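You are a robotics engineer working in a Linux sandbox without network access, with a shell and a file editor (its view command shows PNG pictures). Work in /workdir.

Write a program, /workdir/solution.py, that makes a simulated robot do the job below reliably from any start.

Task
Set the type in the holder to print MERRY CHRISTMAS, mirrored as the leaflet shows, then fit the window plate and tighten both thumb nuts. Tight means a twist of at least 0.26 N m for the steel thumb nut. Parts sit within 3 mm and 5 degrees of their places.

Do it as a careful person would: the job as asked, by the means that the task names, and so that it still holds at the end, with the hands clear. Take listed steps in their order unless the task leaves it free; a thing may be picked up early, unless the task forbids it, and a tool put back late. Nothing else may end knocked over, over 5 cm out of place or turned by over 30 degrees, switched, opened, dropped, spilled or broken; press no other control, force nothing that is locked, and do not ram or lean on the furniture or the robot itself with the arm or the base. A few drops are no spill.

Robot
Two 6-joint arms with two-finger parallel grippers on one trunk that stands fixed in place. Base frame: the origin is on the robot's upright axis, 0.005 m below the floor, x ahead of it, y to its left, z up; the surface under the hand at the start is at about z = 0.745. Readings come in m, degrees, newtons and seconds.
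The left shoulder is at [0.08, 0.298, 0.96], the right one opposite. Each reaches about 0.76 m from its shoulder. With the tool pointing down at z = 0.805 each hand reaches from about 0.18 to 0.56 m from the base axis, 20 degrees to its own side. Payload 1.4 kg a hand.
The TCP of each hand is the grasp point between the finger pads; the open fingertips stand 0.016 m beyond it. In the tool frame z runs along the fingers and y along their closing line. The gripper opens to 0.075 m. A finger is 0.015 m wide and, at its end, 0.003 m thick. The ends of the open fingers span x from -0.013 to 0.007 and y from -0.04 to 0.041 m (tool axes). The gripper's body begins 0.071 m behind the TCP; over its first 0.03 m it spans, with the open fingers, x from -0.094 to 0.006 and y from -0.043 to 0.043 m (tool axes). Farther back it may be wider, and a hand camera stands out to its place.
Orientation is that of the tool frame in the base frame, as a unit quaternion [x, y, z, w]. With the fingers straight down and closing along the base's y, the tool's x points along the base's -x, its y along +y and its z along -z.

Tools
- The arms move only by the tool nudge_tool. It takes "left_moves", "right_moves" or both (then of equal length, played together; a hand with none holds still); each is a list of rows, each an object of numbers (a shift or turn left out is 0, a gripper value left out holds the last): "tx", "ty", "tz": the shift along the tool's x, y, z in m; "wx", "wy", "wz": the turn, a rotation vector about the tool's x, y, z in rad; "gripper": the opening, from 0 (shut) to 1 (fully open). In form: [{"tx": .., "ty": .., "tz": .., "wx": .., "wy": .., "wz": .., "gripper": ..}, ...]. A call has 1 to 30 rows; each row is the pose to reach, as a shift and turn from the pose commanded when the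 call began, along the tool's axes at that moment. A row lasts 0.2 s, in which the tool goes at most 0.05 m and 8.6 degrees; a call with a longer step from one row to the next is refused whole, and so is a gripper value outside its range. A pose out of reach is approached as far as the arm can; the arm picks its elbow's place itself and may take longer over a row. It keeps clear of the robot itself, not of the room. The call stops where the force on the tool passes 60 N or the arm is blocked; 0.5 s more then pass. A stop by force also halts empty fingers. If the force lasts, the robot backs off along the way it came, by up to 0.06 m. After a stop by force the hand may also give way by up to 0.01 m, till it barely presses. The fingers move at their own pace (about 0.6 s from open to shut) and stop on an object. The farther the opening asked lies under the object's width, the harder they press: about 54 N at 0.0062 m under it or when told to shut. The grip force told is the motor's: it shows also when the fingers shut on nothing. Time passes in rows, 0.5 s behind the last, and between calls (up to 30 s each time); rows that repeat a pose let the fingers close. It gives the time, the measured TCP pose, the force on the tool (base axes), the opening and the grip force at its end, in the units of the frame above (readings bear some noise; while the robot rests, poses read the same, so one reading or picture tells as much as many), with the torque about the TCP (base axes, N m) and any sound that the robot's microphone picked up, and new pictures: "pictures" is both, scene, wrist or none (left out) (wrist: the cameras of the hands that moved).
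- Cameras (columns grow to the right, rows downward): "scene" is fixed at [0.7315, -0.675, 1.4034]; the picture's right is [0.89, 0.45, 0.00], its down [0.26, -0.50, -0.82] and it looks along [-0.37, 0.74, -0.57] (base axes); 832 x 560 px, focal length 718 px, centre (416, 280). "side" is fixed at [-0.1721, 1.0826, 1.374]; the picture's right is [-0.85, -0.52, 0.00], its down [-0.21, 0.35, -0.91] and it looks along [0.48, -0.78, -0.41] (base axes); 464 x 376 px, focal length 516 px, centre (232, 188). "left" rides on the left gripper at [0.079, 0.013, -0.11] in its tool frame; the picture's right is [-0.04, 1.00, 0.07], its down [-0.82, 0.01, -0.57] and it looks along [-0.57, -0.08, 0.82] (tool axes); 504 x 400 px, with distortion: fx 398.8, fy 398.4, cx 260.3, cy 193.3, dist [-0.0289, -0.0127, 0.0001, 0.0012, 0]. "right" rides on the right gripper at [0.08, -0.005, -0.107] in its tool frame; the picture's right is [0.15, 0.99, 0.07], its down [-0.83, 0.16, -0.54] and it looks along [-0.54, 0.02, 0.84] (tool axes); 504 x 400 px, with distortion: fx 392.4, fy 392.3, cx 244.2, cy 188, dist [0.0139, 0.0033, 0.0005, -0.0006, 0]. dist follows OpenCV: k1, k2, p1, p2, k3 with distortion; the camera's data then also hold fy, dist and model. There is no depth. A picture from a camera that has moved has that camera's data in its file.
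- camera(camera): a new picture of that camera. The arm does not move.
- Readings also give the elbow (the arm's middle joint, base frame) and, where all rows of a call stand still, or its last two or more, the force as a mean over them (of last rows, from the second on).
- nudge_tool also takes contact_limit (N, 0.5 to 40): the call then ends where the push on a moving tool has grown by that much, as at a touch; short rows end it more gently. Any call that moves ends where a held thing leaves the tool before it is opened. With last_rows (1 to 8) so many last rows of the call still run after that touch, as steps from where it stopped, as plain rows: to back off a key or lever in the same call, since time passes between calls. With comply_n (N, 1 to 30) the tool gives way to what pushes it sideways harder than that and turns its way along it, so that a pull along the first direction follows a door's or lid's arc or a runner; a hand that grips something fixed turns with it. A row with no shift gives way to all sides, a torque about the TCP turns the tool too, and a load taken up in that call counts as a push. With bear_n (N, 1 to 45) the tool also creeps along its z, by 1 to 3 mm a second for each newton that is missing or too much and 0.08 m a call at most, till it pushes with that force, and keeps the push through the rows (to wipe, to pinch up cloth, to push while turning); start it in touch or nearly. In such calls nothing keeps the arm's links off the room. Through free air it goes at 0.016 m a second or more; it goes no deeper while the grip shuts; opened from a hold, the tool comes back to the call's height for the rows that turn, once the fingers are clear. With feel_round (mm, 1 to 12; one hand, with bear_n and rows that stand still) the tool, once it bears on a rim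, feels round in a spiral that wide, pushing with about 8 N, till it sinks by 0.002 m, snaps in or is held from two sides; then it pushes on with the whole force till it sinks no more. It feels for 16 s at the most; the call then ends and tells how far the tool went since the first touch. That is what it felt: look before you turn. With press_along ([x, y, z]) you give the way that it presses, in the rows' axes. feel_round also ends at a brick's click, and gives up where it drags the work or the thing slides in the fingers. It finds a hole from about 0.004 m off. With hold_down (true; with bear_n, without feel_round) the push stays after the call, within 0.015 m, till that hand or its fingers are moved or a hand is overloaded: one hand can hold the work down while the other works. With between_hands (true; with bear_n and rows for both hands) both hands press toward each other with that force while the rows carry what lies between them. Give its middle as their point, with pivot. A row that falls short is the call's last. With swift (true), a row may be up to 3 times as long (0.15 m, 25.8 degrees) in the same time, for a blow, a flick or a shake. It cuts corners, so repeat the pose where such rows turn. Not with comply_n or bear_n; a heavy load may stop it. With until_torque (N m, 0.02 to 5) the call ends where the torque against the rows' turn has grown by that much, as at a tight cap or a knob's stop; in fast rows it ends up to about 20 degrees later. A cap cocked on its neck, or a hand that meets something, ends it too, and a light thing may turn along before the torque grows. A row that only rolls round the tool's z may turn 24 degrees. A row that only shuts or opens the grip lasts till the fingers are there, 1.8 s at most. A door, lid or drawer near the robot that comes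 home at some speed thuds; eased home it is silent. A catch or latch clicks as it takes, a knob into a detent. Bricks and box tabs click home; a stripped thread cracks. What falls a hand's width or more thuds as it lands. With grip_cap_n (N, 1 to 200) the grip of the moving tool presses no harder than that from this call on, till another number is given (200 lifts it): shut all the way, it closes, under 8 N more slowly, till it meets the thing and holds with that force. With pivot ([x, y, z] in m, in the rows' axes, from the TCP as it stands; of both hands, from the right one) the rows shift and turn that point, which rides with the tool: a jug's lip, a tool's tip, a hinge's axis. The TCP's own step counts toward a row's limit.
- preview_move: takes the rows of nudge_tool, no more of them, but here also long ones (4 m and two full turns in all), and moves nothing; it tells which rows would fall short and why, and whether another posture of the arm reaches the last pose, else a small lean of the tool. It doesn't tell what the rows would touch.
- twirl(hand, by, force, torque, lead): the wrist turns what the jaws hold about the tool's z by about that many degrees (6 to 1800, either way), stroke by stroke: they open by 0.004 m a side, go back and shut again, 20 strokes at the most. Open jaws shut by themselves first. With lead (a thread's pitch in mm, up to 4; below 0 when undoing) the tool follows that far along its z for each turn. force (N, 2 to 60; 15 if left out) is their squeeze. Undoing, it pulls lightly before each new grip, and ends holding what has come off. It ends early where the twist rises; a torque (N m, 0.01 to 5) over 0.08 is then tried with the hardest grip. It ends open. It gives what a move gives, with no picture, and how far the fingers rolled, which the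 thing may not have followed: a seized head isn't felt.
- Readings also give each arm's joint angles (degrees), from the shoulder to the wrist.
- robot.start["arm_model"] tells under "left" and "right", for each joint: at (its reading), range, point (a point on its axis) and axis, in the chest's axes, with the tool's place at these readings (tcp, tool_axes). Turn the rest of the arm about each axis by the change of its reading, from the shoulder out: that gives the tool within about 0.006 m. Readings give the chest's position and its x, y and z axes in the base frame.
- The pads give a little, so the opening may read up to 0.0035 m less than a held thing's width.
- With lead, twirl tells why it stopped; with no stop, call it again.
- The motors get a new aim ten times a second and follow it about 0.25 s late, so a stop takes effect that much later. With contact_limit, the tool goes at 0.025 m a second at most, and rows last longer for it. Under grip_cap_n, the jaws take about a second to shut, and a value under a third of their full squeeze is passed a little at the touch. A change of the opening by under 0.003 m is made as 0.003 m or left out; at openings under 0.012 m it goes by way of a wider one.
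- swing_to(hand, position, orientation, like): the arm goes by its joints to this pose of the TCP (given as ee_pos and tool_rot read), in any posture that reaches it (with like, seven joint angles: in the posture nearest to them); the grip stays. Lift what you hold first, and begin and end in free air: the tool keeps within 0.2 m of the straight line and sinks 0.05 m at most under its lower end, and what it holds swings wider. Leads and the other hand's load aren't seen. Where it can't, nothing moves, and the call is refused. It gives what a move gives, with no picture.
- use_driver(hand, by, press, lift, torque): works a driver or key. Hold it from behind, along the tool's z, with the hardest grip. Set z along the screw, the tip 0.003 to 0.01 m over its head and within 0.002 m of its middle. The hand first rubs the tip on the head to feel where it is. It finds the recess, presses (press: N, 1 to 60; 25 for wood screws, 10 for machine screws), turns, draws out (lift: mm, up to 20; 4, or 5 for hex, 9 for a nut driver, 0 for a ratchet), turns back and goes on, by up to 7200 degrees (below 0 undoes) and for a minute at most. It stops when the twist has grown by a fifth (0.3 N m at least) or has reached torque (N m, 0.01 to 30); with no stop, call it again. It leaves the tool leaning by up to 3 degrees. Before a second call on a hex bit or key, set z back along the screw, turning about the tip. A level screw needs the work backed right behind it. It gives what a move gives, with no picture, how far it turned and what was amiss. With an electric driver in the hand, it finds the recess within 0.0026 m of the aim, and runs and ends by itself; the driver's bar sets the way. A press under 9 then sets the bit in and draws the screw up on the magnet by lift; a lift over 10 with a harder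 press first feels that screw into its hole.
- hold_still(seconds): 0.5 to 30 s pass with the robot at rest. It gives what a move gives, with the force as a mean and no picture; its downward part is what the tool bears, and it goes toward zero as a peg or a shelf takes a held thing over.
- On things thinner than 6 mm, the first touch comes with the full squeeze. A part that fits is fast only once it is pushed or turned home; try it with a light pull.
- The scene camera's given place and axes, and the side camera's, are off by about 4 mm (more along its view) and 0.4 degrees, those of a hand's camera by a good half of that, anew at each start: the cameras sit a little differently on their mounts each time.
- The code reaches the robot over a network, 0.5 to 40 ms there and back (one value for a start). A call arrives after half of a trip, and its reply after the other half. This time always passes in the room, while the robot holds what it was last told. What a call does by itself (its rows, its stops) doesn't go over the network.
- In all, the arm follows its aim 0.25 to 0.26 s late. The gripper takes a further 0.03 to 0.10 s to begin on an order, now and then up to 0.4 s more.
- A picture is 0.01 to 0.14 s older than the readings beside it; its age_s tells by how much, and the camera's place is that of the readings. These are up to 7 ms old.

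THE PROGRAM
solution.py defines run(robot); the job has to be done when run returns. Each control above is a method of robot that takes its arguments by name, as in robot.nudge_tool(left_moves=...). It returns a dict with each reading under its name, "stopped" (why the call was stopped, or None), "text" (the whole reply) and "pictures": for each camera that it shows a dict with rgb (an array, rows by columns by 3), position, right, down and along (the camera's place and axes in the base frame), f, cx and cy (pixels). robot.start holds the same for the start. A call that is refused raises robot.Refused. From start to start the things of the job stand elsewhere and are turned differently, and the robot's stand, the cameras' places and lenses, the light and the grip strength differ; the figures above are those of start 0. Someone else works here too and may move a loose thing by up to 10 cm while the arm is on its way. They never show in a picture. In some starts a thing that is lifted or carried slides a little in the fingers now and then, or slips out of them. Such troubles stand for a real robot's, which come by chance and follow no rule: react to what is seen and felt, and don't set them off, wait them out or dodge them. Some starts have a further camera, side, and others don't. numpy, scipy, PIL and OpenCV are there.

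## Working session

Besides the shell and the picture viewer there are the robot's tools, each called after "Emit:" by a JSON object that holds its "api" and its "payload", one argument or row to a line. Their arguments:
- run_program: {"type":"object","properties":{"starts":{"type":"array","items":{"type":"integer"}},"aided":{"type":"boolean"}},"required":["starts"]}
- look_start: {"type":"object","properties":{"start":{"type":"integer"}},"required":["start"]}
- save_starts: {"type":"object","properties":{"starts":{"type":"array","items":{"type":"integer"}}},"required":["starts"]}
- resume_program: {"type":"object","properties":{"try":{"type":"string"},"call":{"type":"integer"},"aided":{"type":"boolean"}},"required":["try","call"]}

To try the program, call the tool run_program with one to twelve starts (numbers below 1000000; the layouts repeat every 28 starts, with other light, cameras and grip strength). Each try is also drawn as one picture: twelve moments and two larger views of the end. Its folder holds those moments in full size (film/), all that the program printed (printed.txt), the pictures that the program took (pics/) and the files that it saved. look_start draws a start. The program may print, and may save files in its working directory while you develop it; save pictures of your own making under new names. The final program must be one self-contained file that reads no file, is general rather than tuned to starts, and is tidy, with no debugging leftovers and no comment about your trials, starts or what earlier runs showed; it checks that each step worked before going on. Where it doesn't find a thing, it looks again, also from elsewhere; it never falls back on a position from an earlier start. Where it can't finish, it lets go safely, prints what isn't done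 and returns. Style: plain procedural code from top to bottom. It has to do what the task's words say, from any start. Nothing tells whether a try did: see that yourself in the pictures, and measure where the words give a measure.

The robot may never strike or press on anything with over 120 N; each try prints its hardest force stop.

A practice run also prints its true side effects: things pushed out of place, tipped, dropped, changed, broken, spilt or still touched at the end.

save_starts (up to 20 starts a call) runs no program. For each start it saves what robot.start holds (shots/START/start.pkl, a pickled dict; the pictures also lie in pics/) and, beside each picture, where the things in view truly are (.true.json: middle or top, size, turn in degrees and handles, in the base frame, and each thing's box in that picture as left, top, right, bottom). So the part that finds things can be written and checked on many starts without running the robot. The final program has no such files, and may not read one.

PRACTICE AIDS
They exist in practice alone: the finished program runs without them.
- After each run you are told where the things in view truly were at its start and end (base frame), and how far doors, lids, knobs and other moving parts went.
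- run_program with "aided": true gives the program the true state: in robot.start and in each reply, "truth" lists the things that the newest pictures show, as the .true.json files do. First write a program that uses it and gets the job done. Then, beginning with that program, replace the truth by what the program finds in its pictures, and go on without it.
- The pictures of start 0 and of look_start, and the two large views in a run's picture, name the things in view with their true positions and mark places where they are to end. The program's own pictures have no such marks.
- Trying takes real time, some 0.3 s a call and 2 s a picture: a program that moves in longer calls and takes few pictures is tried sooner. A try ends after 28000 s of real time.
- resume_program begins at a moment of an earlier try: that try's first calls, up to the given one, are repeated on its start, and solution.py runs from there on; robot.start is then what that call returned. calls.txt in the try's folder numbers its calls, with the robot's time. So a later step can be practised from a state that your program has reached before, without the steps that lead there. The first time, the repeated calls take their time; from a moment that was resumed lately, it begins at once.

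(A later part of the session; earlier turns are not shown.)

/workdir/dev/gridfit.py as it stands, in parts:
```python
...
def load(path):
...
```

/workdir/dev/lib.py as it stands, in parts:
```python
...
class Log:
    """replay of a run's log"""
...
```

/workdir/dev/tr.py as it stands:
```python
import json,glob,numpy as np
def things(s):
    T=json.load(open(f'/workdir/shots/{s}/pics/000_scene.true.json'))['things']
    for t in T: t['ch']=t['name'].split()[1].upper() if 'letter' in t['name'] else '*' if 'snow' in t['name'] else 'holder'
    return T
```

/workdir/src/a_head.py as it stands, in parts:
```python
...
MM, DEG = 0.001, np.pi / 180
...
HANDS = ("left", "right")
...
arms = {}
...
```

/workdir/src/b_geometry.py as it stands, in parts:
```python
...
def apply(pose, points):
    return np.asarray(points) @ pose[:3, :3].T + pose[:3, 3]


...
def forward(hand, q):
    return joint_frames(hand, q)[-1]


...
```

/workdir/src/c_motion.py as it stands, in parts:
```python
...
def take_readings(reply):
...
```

```bash
cd /workdir/dev && cat > b2.py <<'E'
from lib import *
from scipy.optimize import minimize
X,Y,H,QQ=pickle.load(open('body.pkl','rb'));T=X[:,-1]
def pts(P): return (T[:,None,:3,:3]@P[None,:,:,None])[...,0]+T[:,None,:3,3]
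old=(pts(np.array([[-0.044,0,-0.24],[-0.044,0,-0.1],[.08,0,-.11]]))[...,0]-[.21,.2,.2]).min(1)
print('old: bad passed',((old>0)&(Y==1)).sum(),'good rejected',((old<0)&(Y==0)).sum(),(Y==0).sum())
for i in np.flatnonzero((old>0)&(Y==1)): print(H[i],(QQ[i]/DEG).round(),T[i,:3,3],old[i])
def score(p,n):
    P=p[:4*n].reshape(n,4);w=pts(P[:,:3]);b=p[4*n:]
    d1=np.stack([w[...,0]-0.1,np.abs(w[...,1])-b[0],w[...,2]-b[1]],-1)
    d2=np.stack([w[...,0]-b[2],np.abs(w[...,1])-b[3],w[...,2]-b[4]],-1)
    f=lambda d:norm(np.maximum(d,0),axis=-1)+np.minimum(d.max(-1),0)
    return (np.minimum(f(d1),f(d2))-P[:,3]).min(1)
best=None
rng=np.random.default_rng(0)
for it in range(6):
    P=np.array([[0,0,0,.05],[.08,0,-.11,.04],[-.044,0,-.1,.07],[-.044,0,-.2,.05]])+rng.normal(0,.01,(4,4));n=4
    p=np.r_[P.ravel(),.4,rng.uniform(.8,.95),.02,.15,1.3]
    r=minimize(lambda p:np.logaddexp(0,(2*Y-1)*score(p,n)/.004).sum(),p,method='BFGS',options=dict(maxiter=150))
    s=score(r.x,n);print(round(r.fun),((s>0)&(Y==1)).sum(),((s<0)&(Y==0)).sum(),r.x*1000)
E
python b2.py
```

```text
old: bad passed 31 good rejected 372 900
1 [-51.  35.  21. -28.  -6. -36.] [0.2  0.14 0.81] 0.03788125230568573
1 [-31.   1.  47. -44. -37. -59.] [0.19 0.14 0.86] 0.022671225599490613
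1 [-33.  -0.  49. -44. -39. -62.] [0.18 0.13 0.86] 0.017288797273578738
1 [-50.   3.  53. -86. -46. -71.] [ 0.2  -0.    0.85] 0.004990747863089839
1 [-50.   3.  53. -86. -46. -71.] [ 0.2  -0.    0.85] 0.004990747863089839
1 [ -43.   34.   21.  -24.  -45. -107.] [0.19 0.06 0.82] 0.04462302503446536
1 [ -43.   34.   21.  -24.  -45. -107.] [0.19 0.06 0.82] 0.04462302503446536
1 [-44.  -5.  51. -53. -21. -66.] [0.2  0.13 0.84] 0.007441246624907166
1 [-50.  33.  26. -42. -21. -98.] [0.22 0.07 0.77] 0.037353282268632826
1 [-50.  33.  26. -42. -21. -98.] [0.22 0.07 0.77] 0.037353282268632826
1 [ 26.   4.  56. -49.  -6.  68.] [0.22 0.31 0.81] 0.027178822863847735
1 [ 29.   2.  62. -50.  -6.  76.] [0.2  0.3  0.81] 0.00024607261985404305
1 [-15.  -7.  52. -33. -17. -93.] [0.2  0.25 0.85] 0.02056439286882991
1 [-15.  -7.  52. -33. -17. -93.] [0.2  0.25 0.85] 0.02056439286882991
1 [-39.   8.  60. -70.   3. -51.] [0.23 0.22 0.78] 0.004471333038242736
-1 [ 57.  30.  19. -38.  11.  37.] [ 0.21 -0.06  0.81] 0.02894020319606172
-1 [ 61.  30.  19. -38.  11.  39.] [ 0.19 -0.06  0.81] 0.011181136545677067
-1 [-23.  24.  48. -42.  13. -72.] [ 0.22 -0.28  0.8 ] 0.04235168767069905
-1 [ 36.   2.  60. -70.  29.  83.] [ 0.22 -0.13  0.8 ] 0.016041885911133785
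-1 [ 29.   1.  47. -38.  35.  92.] [ 0.2  -0.15  0.85] 0.02694946633240594
-1 [ 29.   1.  47. -38.  35.  92.] [ 0.2  -0.15  0.85] 0.02694946633240594
-1 [-41.  12.  55. -55.  12. -43.] [ 0.21 -0.35  0.8 ] 0.008345001069410413
-1 [ 59.  16.  38. -67.  13.  64.] [ 0.23 -0.02  0.81] 0.009967992624308725
-1 [ 71.  53. -31. -18.   4.  25.] [0.2  0.1  0.84] 0.007600792812931856
-1 [ 71.  53. -31. -18.   4.  25.] [0.2  0.1  0.84] 0.007600792812931856
-1 [ 13.  25.  48. -45.  48. 109.] [ 0.2  -0.17  0.78] 0.045293189195007216
-1 [ 13.  25.  48. -45.  48. 109.] [ 0.2  -0.17  0.78] 0.045293189195007216
-1 [ 37.  -8.  58. -71.  47.  47.] [ 0.18 -0.08  0.86] 0.007495140739912698
-1 [ 37.  -8.  58. -71.  47.  47.] [ 0.18 -0.08  0.86] 0.007495140739912698
-1 [ 52.  15.  40. -74.  47.  71.] [0.19 0.02 0.84] 0.01778485239131042
-1 [ 65.  43.  -1. -38.   9.  65.] [0.24 0.04 0.79] 0.024603928548666942
264 44 42 [  11.09   62.34   14.88   50.89   93.18   -6.25 -142.11   68.32  -34.5    -1.7   -61.45  136.64 -162.    -98.33  -24.     -8.14  408.96  829.83  -37.15  268.3  1300.  ]
270 49 44 [   93.77    -5.18  -144.64    66.8    705.72  -524.42  -259.56  -592.93   -33.37     0.65   -57.46   135.14 -1238.27 -1861.95 -4522.25 -3004.62  1003.86   833.24
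   -28.4    516.63  1000.64]
345 54 53 [ -21.83    0.51  -38.63  124.88  176.75 -140.13 -125.03  -26.45  -28.54   -1.37 -147.53  162.69   13.93  -50.54 -136.09   95.97  350.19  827.83  -72.47  313.23 1300.  ]
243 39 41 [  -15.6     -0.23   -29.78   115.41    91.61    -6.14  -146.68    69.13   -41.02     1.4    -79.56   137.74 -1133.04  -667.59    -2.76 -1362.88   411.6    832.33
   -40.7    385.29  1300.  ]
243 38 41 [ -44.31    1.96  -85.04  136.97   91.75   -6.09 -145.8    69.88  -19.03    0.25  -34.78  120.31  331.08 -886.12  389.7  -714.88  831.64  830.7   -41.59  250.59 1300.  ]
349 51 51 [ -23.05    0.35  -37.54  125.56  217.55 -239.62  -91.82 -124.75  -25.84   -4.35 -158.91  170.4   102.85   -5.04   -7.41   13.59  344.86  824.91  -82.12  487.9  1300.  ]
```

```bash
cd /workdir/dev && cat > b2.py <<'E'
from lib import *
from scipy.optimize import minimize
X,Y,H,QQ=pickle.load(open('body.pkl','rb'));T=X[:,-1]
def pts(P): return (T[:,None,:3,:3]@P[None,:,:,None])[...,0]+T[:,None,:3,3]
def score(p,n):
    P=p[:3*n].reshape(n,3);w=pts(np.c_[P[:,0],0*P[:,0],P[:,1]]);b=p[3*n:]
    d1=np.stack([w[...,0]-b[0],w[...,2]-b[1]],-1)
    f=lambda d:norm(np.maximum(d,0),axis=-1)+np.minimum(d.max(-1),0)
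    return (np.minimum(f(d1),w[...,0]-b[2])-P[:,2]).min(1)
rng=np.random.default_rng(0)
for it in range(5):
    P=np.array([[-.02,-.03,.07],[.09,-.14,.03],[-.044,-.085,.09]])+rng.normal(0,.004,(3,3));n=3
    p=np.r_[P.ravel(),.15,.87,.0]
    r=minimize(lambda p:np.logaddexp(0,(2*Y-1)*score(p,n)/.002).sum(),p,method='BFGS',options=dict(maxiter=250))
    s=score(r.x,n);print(round(r.fun),((s>0)&(Y==1)).sum(),((s<0)&(Y==0)).sum(),r.x*1000,np.sort(s[Y==1])[-5:]*1000,np.sort(s[Y==0])[:5]*1000)
E
python b2.py; grep -h -c "body" ../runs/021_start*/dbg.txt
```

```text
343 30 32 [ -14.14  -22.67   53.23   67.92 -131.36   31.95  -42.33  -83.39   76.86  157.16  858.41   21.92] [25.74 36.85 41.24 53.97 54.49] [-26.53 -24.14 -21.51 -17.74 -16.37]
343 31 32 [ -14.19  -22.81   53.44   68.06 -131.36   31.95  -42.32  -83.34   76.99  157.03  858.37   21.82] [25.76 36.83 41.24 54.   54.48] [-26.5  -24.1  -21.48 -17.75 -16.39]
343 30 32 [ -14.42  -22.91   53.01   67.7  -131.25   31.69  -42.29  -84.09   76.44  157.61  858.62   22.37] [25.91 36.87 41.28 53.92 54.52] [-26.36 -24.69 -21.39 -17.44 -16.69]
343 30 32 [ -14.14  -22.67   53.23   67.92 -131.36   31.95  -42.33  -83.39   76.86  157.16  858.41   21.92] [25.74 36.85 41.24 53.97 54.49] [-26.53 -24.14 -21.51 -17.74 -16.37]
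343 30 32 [ -14.14  -22.67   53.23   67.92 -131.36   31.95  -42.33  -83.39   76.86  157.16  858.41   21.92] [25.74 36.85 41.24 53.97 54.49] [-26.53 -24.14 -21.51 -17.74 -16.37]
1
0
486
1
5
1
0
3
```

```bash
cd /workdir/dev && cat >> b2.py <<'E'
for i in np.flatnonzero((s>0.008)&(Y==1)): print('BAD',H[i],(QQ[i]/DEG).round(),T[i,:3,3],apply(T[i],(.08,0,-.11)),X[i,3,:3,3],round(s[i]*1000))
for i in np.flatnonzero((s<-0.008)&(Y==0)): print('ok',H[i],(QQ[i]/DEG).round(),T[i,:3,3],apply(T[i],(.08,0,-.11)),X[i,3,:3,3],round(s[i]*1000))
E
sed -i 's/range(5):/range(1):/' b2.py; python b2.py; cd ..; for s in 1 23 4 6 9 16; do grep -m2 "body" runs/021_start$s/dbg.txt | cut -c1-330; done
```

```text
343 30 32 [ -14.14  -22.67   53.23   67.92 -131.36   31.95  -42.33  -83.39   76.86  157.16  858.41   21.92] [25.74 36.85 41.24 53.97 54.49] [-26.53 -24.14 -21.51 -17.74 -16.37]
BAD 1 [-16. -34.  55. -24.  27.  77.] [0.19 0.3  0.9 ] [0.14 0.19 0.97] [0.18 0.27 1.14] 26
BAD 1 [ -9. -24.  57. -51.  16.  21.] [0.25 0.3  0.88] [0.14 0.26 0.95] [0.21 0.28 1.12] 54
BAD 1 [-11. -35.  69. -54.  20.  26.] [0.21 0.31 0.85] [0.1  0.26 0.91] [0.16 0.28 1.09] 9
BAD 1 [-40. -51.  78. -78. -21.  17.] [0.17 0.11 0.89] [0.08 0.21 0.91] [0.11 0.26 1.07] 9
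BAD 1 [-40. -51.  78. -78. -21.  17.] [0.17 0.11 0.89] [0.08 0.21 0.91] [0.11 0.26 1.07] 9
BAD 1 [ 16. -49.  55. -21. -21.  51.] [0.18 0.24 0.95] [0.11 0.2  1.06] [0.13 0.32 1.17] 54
BAD 1 [-61. -26.  53. -45.  43.  29.] [0.23 0.19 0.93] [0.1  0.22 0.96] [0.13 0.17 1.14] 41
BAD 1 [-71. -34.  61. -46.  51.  34.] [0.21 0.2  0.92] [0.08 0.23 0.93] [0.1  0.19 1.12] 19
BAD 1 [-63. -24.  55. -19.  11. -65.] [0.16 0.25 0.91] [0.2  0.28 1.03] [0.13 0.16 1.13] 13
BAD -1 [ 12.  -8.  55. -49. -18. -21.] [ 0.22 -0.3   0.84] [ 0.14 -0.26  0.94] [ 0.25 -0.26  1.08] 25
BAD -1 [-27. -29.  59. -23.  23. -87.] [ 0.2  -0.25  0.91] [ 0.23 -0.23  1.04] [ 0.18 -0.36  1.12] 24
BAD -1 [ -1. -15.  58. -55.  18.  12.] [ 0.24 -0.26  0.85] [ 0.14 -0.31  0.93] [ 0.23 -0.3   1.09] 37
ok 1 [-68.  18.  22. -38.  12.  67.] [0.17 0.02 0.86] [0.07 0.01 0.95] [ 0.18 -0.    1.1 ] -22
ok 1 [ -2. -17.  60. -32. -22.  51.] [0.15 0.2  0.88] [0.13 0.19 1.02] [0.22 0.3  1.09] -11
ok 1 [  7. -33.  69. -33. -47. -79.] [0.16 0.22 0.87] [0.13 0.35 0.89] [0.17 0.31 1.09] -18
ok 1 [-67.  18.  34. -47.  27.  79.] [0.2  0.07 0.81] [0.08 0.03 0.88] [0.18 0.03 1.06] -9
ok 1 [-77.   8.  18. -40.  20.  82.] [ 0.15 -0.04  0.93] [ 0.04 -0.04  1.  ] [0.13 0.   1.17] -13
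ok -1 [ 65.  17.  62. -87. -50.  15.] [ 0.26 -0.19  0.81] [ 0.16 -0.24  0.88] [ 0.15 -0.12  0.98] -24
ok -1 [ 60.  25.  18. -22.  15. 102.] [ 0.2  -0.06  0.85] [ 0.31 -0.07  0.92] [0.23 0.01 1.08] -16
ok -1 [ 46.   2.  52. -39. -12.  69.] [ 0.22 -0.25  0.84] [ 0.26 -0.28  0.97] [ 0.22 -0.14  1.06] -9
ok -1 [ 33.   3.  55. -65.  26. -35.] [ 0.18 -0.11  0.83] [ 0.12 -0.16  0.94] [ 0.24 -0.18  1.05] -14
ok -1 [ 87.  29. -28. -12. -40. -39.] [0.17 0.1  1.02] [0.05 0.03 1.06] [0.08 0.1  1.25] -9
ok -1 [ 68.  48. -22. -37.  36.  22.] [0.16 0.16 0.86] [0.21 0.05 0.92] [0.23 0.13 1.08] -27
[56] SAID nudge_tool {'right hand out of reach, approached as far as the arm can': "row 9 (row 9: the arm would meet the robot's body; short by 0.007 m and 3.0 degrees)"}
[63] SAID nudge_tool {'right hand out of reach, approached as far as the arm can': "row 6 (row 6: the arm would meet the robot's body; short by 0.005 m and 4.0 degrees)"}
[67] SAID nudge_tool {'right hand out of reach, approached as far as the arm can': "row 5 (row 5: the arm would meet the robot's body; short by 0.008 m and 1.0 degrees)"}
[70] SAID nudge_tool {'right hand out of reach, approached as far as the arm can': "row 2 (row 2: the arm would meet the robot's body; short by 0.003 m and 3.0 degrees)"}
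[68] SAID nudge_tool {'right hand out of reach, approached as far as the arm can': "row 8 (row 8: the arm would meet the robot's body; short by 0.007 m and 2.0 degrees)"}
[843] SAID nudge_tool {'right hand out of reach, approached as far as the arm can': "row 7 (row 7: the arm would meet the robot's body; short by 0.003 m and 1.0 degrees)"}
[846] SAID nudge_tool {'right hand out of reach, approached as far as the arm can': "row 2 (row 2: the arm would meet the robot's body; short by 0.012 m and 4.0 degrees)"}
[451] SAID nudge_tool {'left hand out of reach, approached as far as the arm can': "row 12 (row 12: the arm would meet the robot's body; short by 0.01 m and 0.0 degrees)"}
[454] SAID nudge_tool {'left hand out of reach, approached as far as the arm can': "row 2 (row 2: the arm would meet the robot's body; short by 0.006 m and 0.0 degrees)"}
```

```bash
cd /workdir/dev && cat > b2.py <<'E'
from lib import *
from scipy.optimize import minimize
X,Y,H,QQ=pickle.load(open('body.pkl','rb'));T=X[:,-1]
def pts(P): return (T[:,None,:3,:3]@P[None,:,:,None])[...,0]+T[:,None,:3,3]
def score(p,n):
    P=p[:3*n].reshape(n,3);w=pts(np.c_[P[:,0],0*P[:,0],P[:,1]]);b=p[3*n:]
    d1=np.stack([w[...,0]-b[0],w[...,2]-b[1]],-1)
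    d2=np.stack([np.hypot(w[...,0]-.06,np.abs(w[...,1])-.3),np.maximum(w[...,2]-b[3],0)],-1)
    f=lambda d:norm(np.maximum(d,0),axis=-1)+np.minimum(d.max(-1),0)
    return (np.minimum(f(d1),norm(d2,axis=-1)-b[2])-P[:,2]).min(1)
rng=np.random.default_rng(0)
for it in range(3):
    P=np.array([[-.02,-.03,.07],[.09,-.14,.03],[-.044,-.085,.09]])+rng.normal(0,.004,(3,3));n=3
    p=np.r_[P.ravel(),.15,.87,.05,1.0]
    r=minimize(lambda p:np.logaddexp(0,(2*Y-1)*score(p,n)/.003).sum(),p,method='BFGS',options=dict(maxiter=250))
    s=score(r.x,n);print(round(r.fun),((s>0)&(Y==1)).sum(),((s<0)&(Y==0)).sum(),r.x*1000,np.sort(s[Y==1])[-5:]*1000,np.sort(s[Y==0])[:5]*1000)
for i in np.flatnonzero((s>0.006)&(Y==1)): print('BAD',H[i],(QQ[i]/DEG).round(),T[i,:3,3],apply(T[i],(.08,0,-.11)),X[i,3,:3,3],round(s[i]*1000))
import re
for run in (1,4,6,9,16,23):
    L=Log(f'021_start{run}');k=0
    for i,(n_,kw,rr) in enumerate(L.calls):
        if isinstance(rr,str): continue
        for key,v in rr.items():
            if 'out of reach' in key and 'body' in v and k<3:
                k+=1;h=key.split()[0];arms.update({x:{} for x in HANDS});take_readings(rr);T=forward(h,arms[h]['q'])[None]
                print(run,i,h,(arms[h]['q']/DEG).round(),T[0,:3,3],round(score(r.x,3)[0]*1000),len(kw[h+'_moves']),v[:10])
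E
python b2.py
```

```text
145 25 28 [ -14.4   -20.48   52.05   88.28 -124.55   20.46  -41.89  -77.07   75.52  158.24  852.63   58.39  967.41] [3.82 4.26 4.26 4.53 7.58] [-22.27 -19.38 -17.89 -15.69 -13.76]
146 25 28 [ -14.38  -20.36   53.39   88.61 -124.78   21.55  -41.94  -77.2    77.09  156.88  851.74   57.11  967.63] [3.51 4.44 4.46 4.72 7.54] [-22.43 -19.65 -17.75 -15.48 -13.77]
145 26 27 [ -14.42  -20.45   51.57   88.15 -124.46   20.12  -41.88  -77.02   74.98  158.7   852.92   58.84  967.25] [3.92 4.19 4.23 4.45 7.56] [-22.23 -19.28 -17.94 -15.79 -13.73]
BAD 1 [-61. -26.  53. -45.  43.  29.] [0.23 0.19 0.93] [0.1  0.22 0.96] [0.13 0.17 1.14] 8
1 55 right [ -7. -40.  53. -24.   1. -83.] [ 0.21 -0.27  0.93] 2 12 row 9 (row
4 66 right [ -6. -42.  58. -31.  -1. -91.] [ 0.22 -0.27  0.91] 3 10 row 5 (row
4 69 right [ -7. -42.  58. -31.  -0. -89.] [ 0.22 -0.28  0.91] 3 18 row 2 (row
4 72 right [-12. -32.  55. -43.   1. -24.] [ 0.23 -0.31  0.9 ] 2 18 row 11 (ro
6 67 right [ -8. -20.  44. -21.  -1.   5.] [ 0.18 -0.32  0.93] 18 10 row 8 (row
9 842 right [ 16. -33.  48. -25.   2. -18.] [ 0.18 -0.25  0.93] 9 8 row 7 (row
9 845 right [ 15. -32.  48. -25.   2. -17.] [ 0.18 -0.25  0.93] 8 18 row 2 (row
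9 1003 left [ 14. -34.  49. -23.  -1.  19.] [0.17 0.31 0.93] 10 12 row 4 (row
16 450 left [-70.  51. -24. -26.  -8. -68.] [ 0.23 -0.12  0.83] 3 16 row 12 (ro
16 453 left [-69.  51. -24. -27.  -8. -68.] [ 0.24 -0.12  0.82] 3 9 row 2 (row
16 455 left [-70.  51. -23. -28.  -8. -68.] [ 0.23 -0.12  0.82] -2 12 row 2 (row
23 62 right [ -3. -31.  51. -30.  -0.  17.] [ 0.19 -0.32  0.91] -6 12 row 6 (row
```

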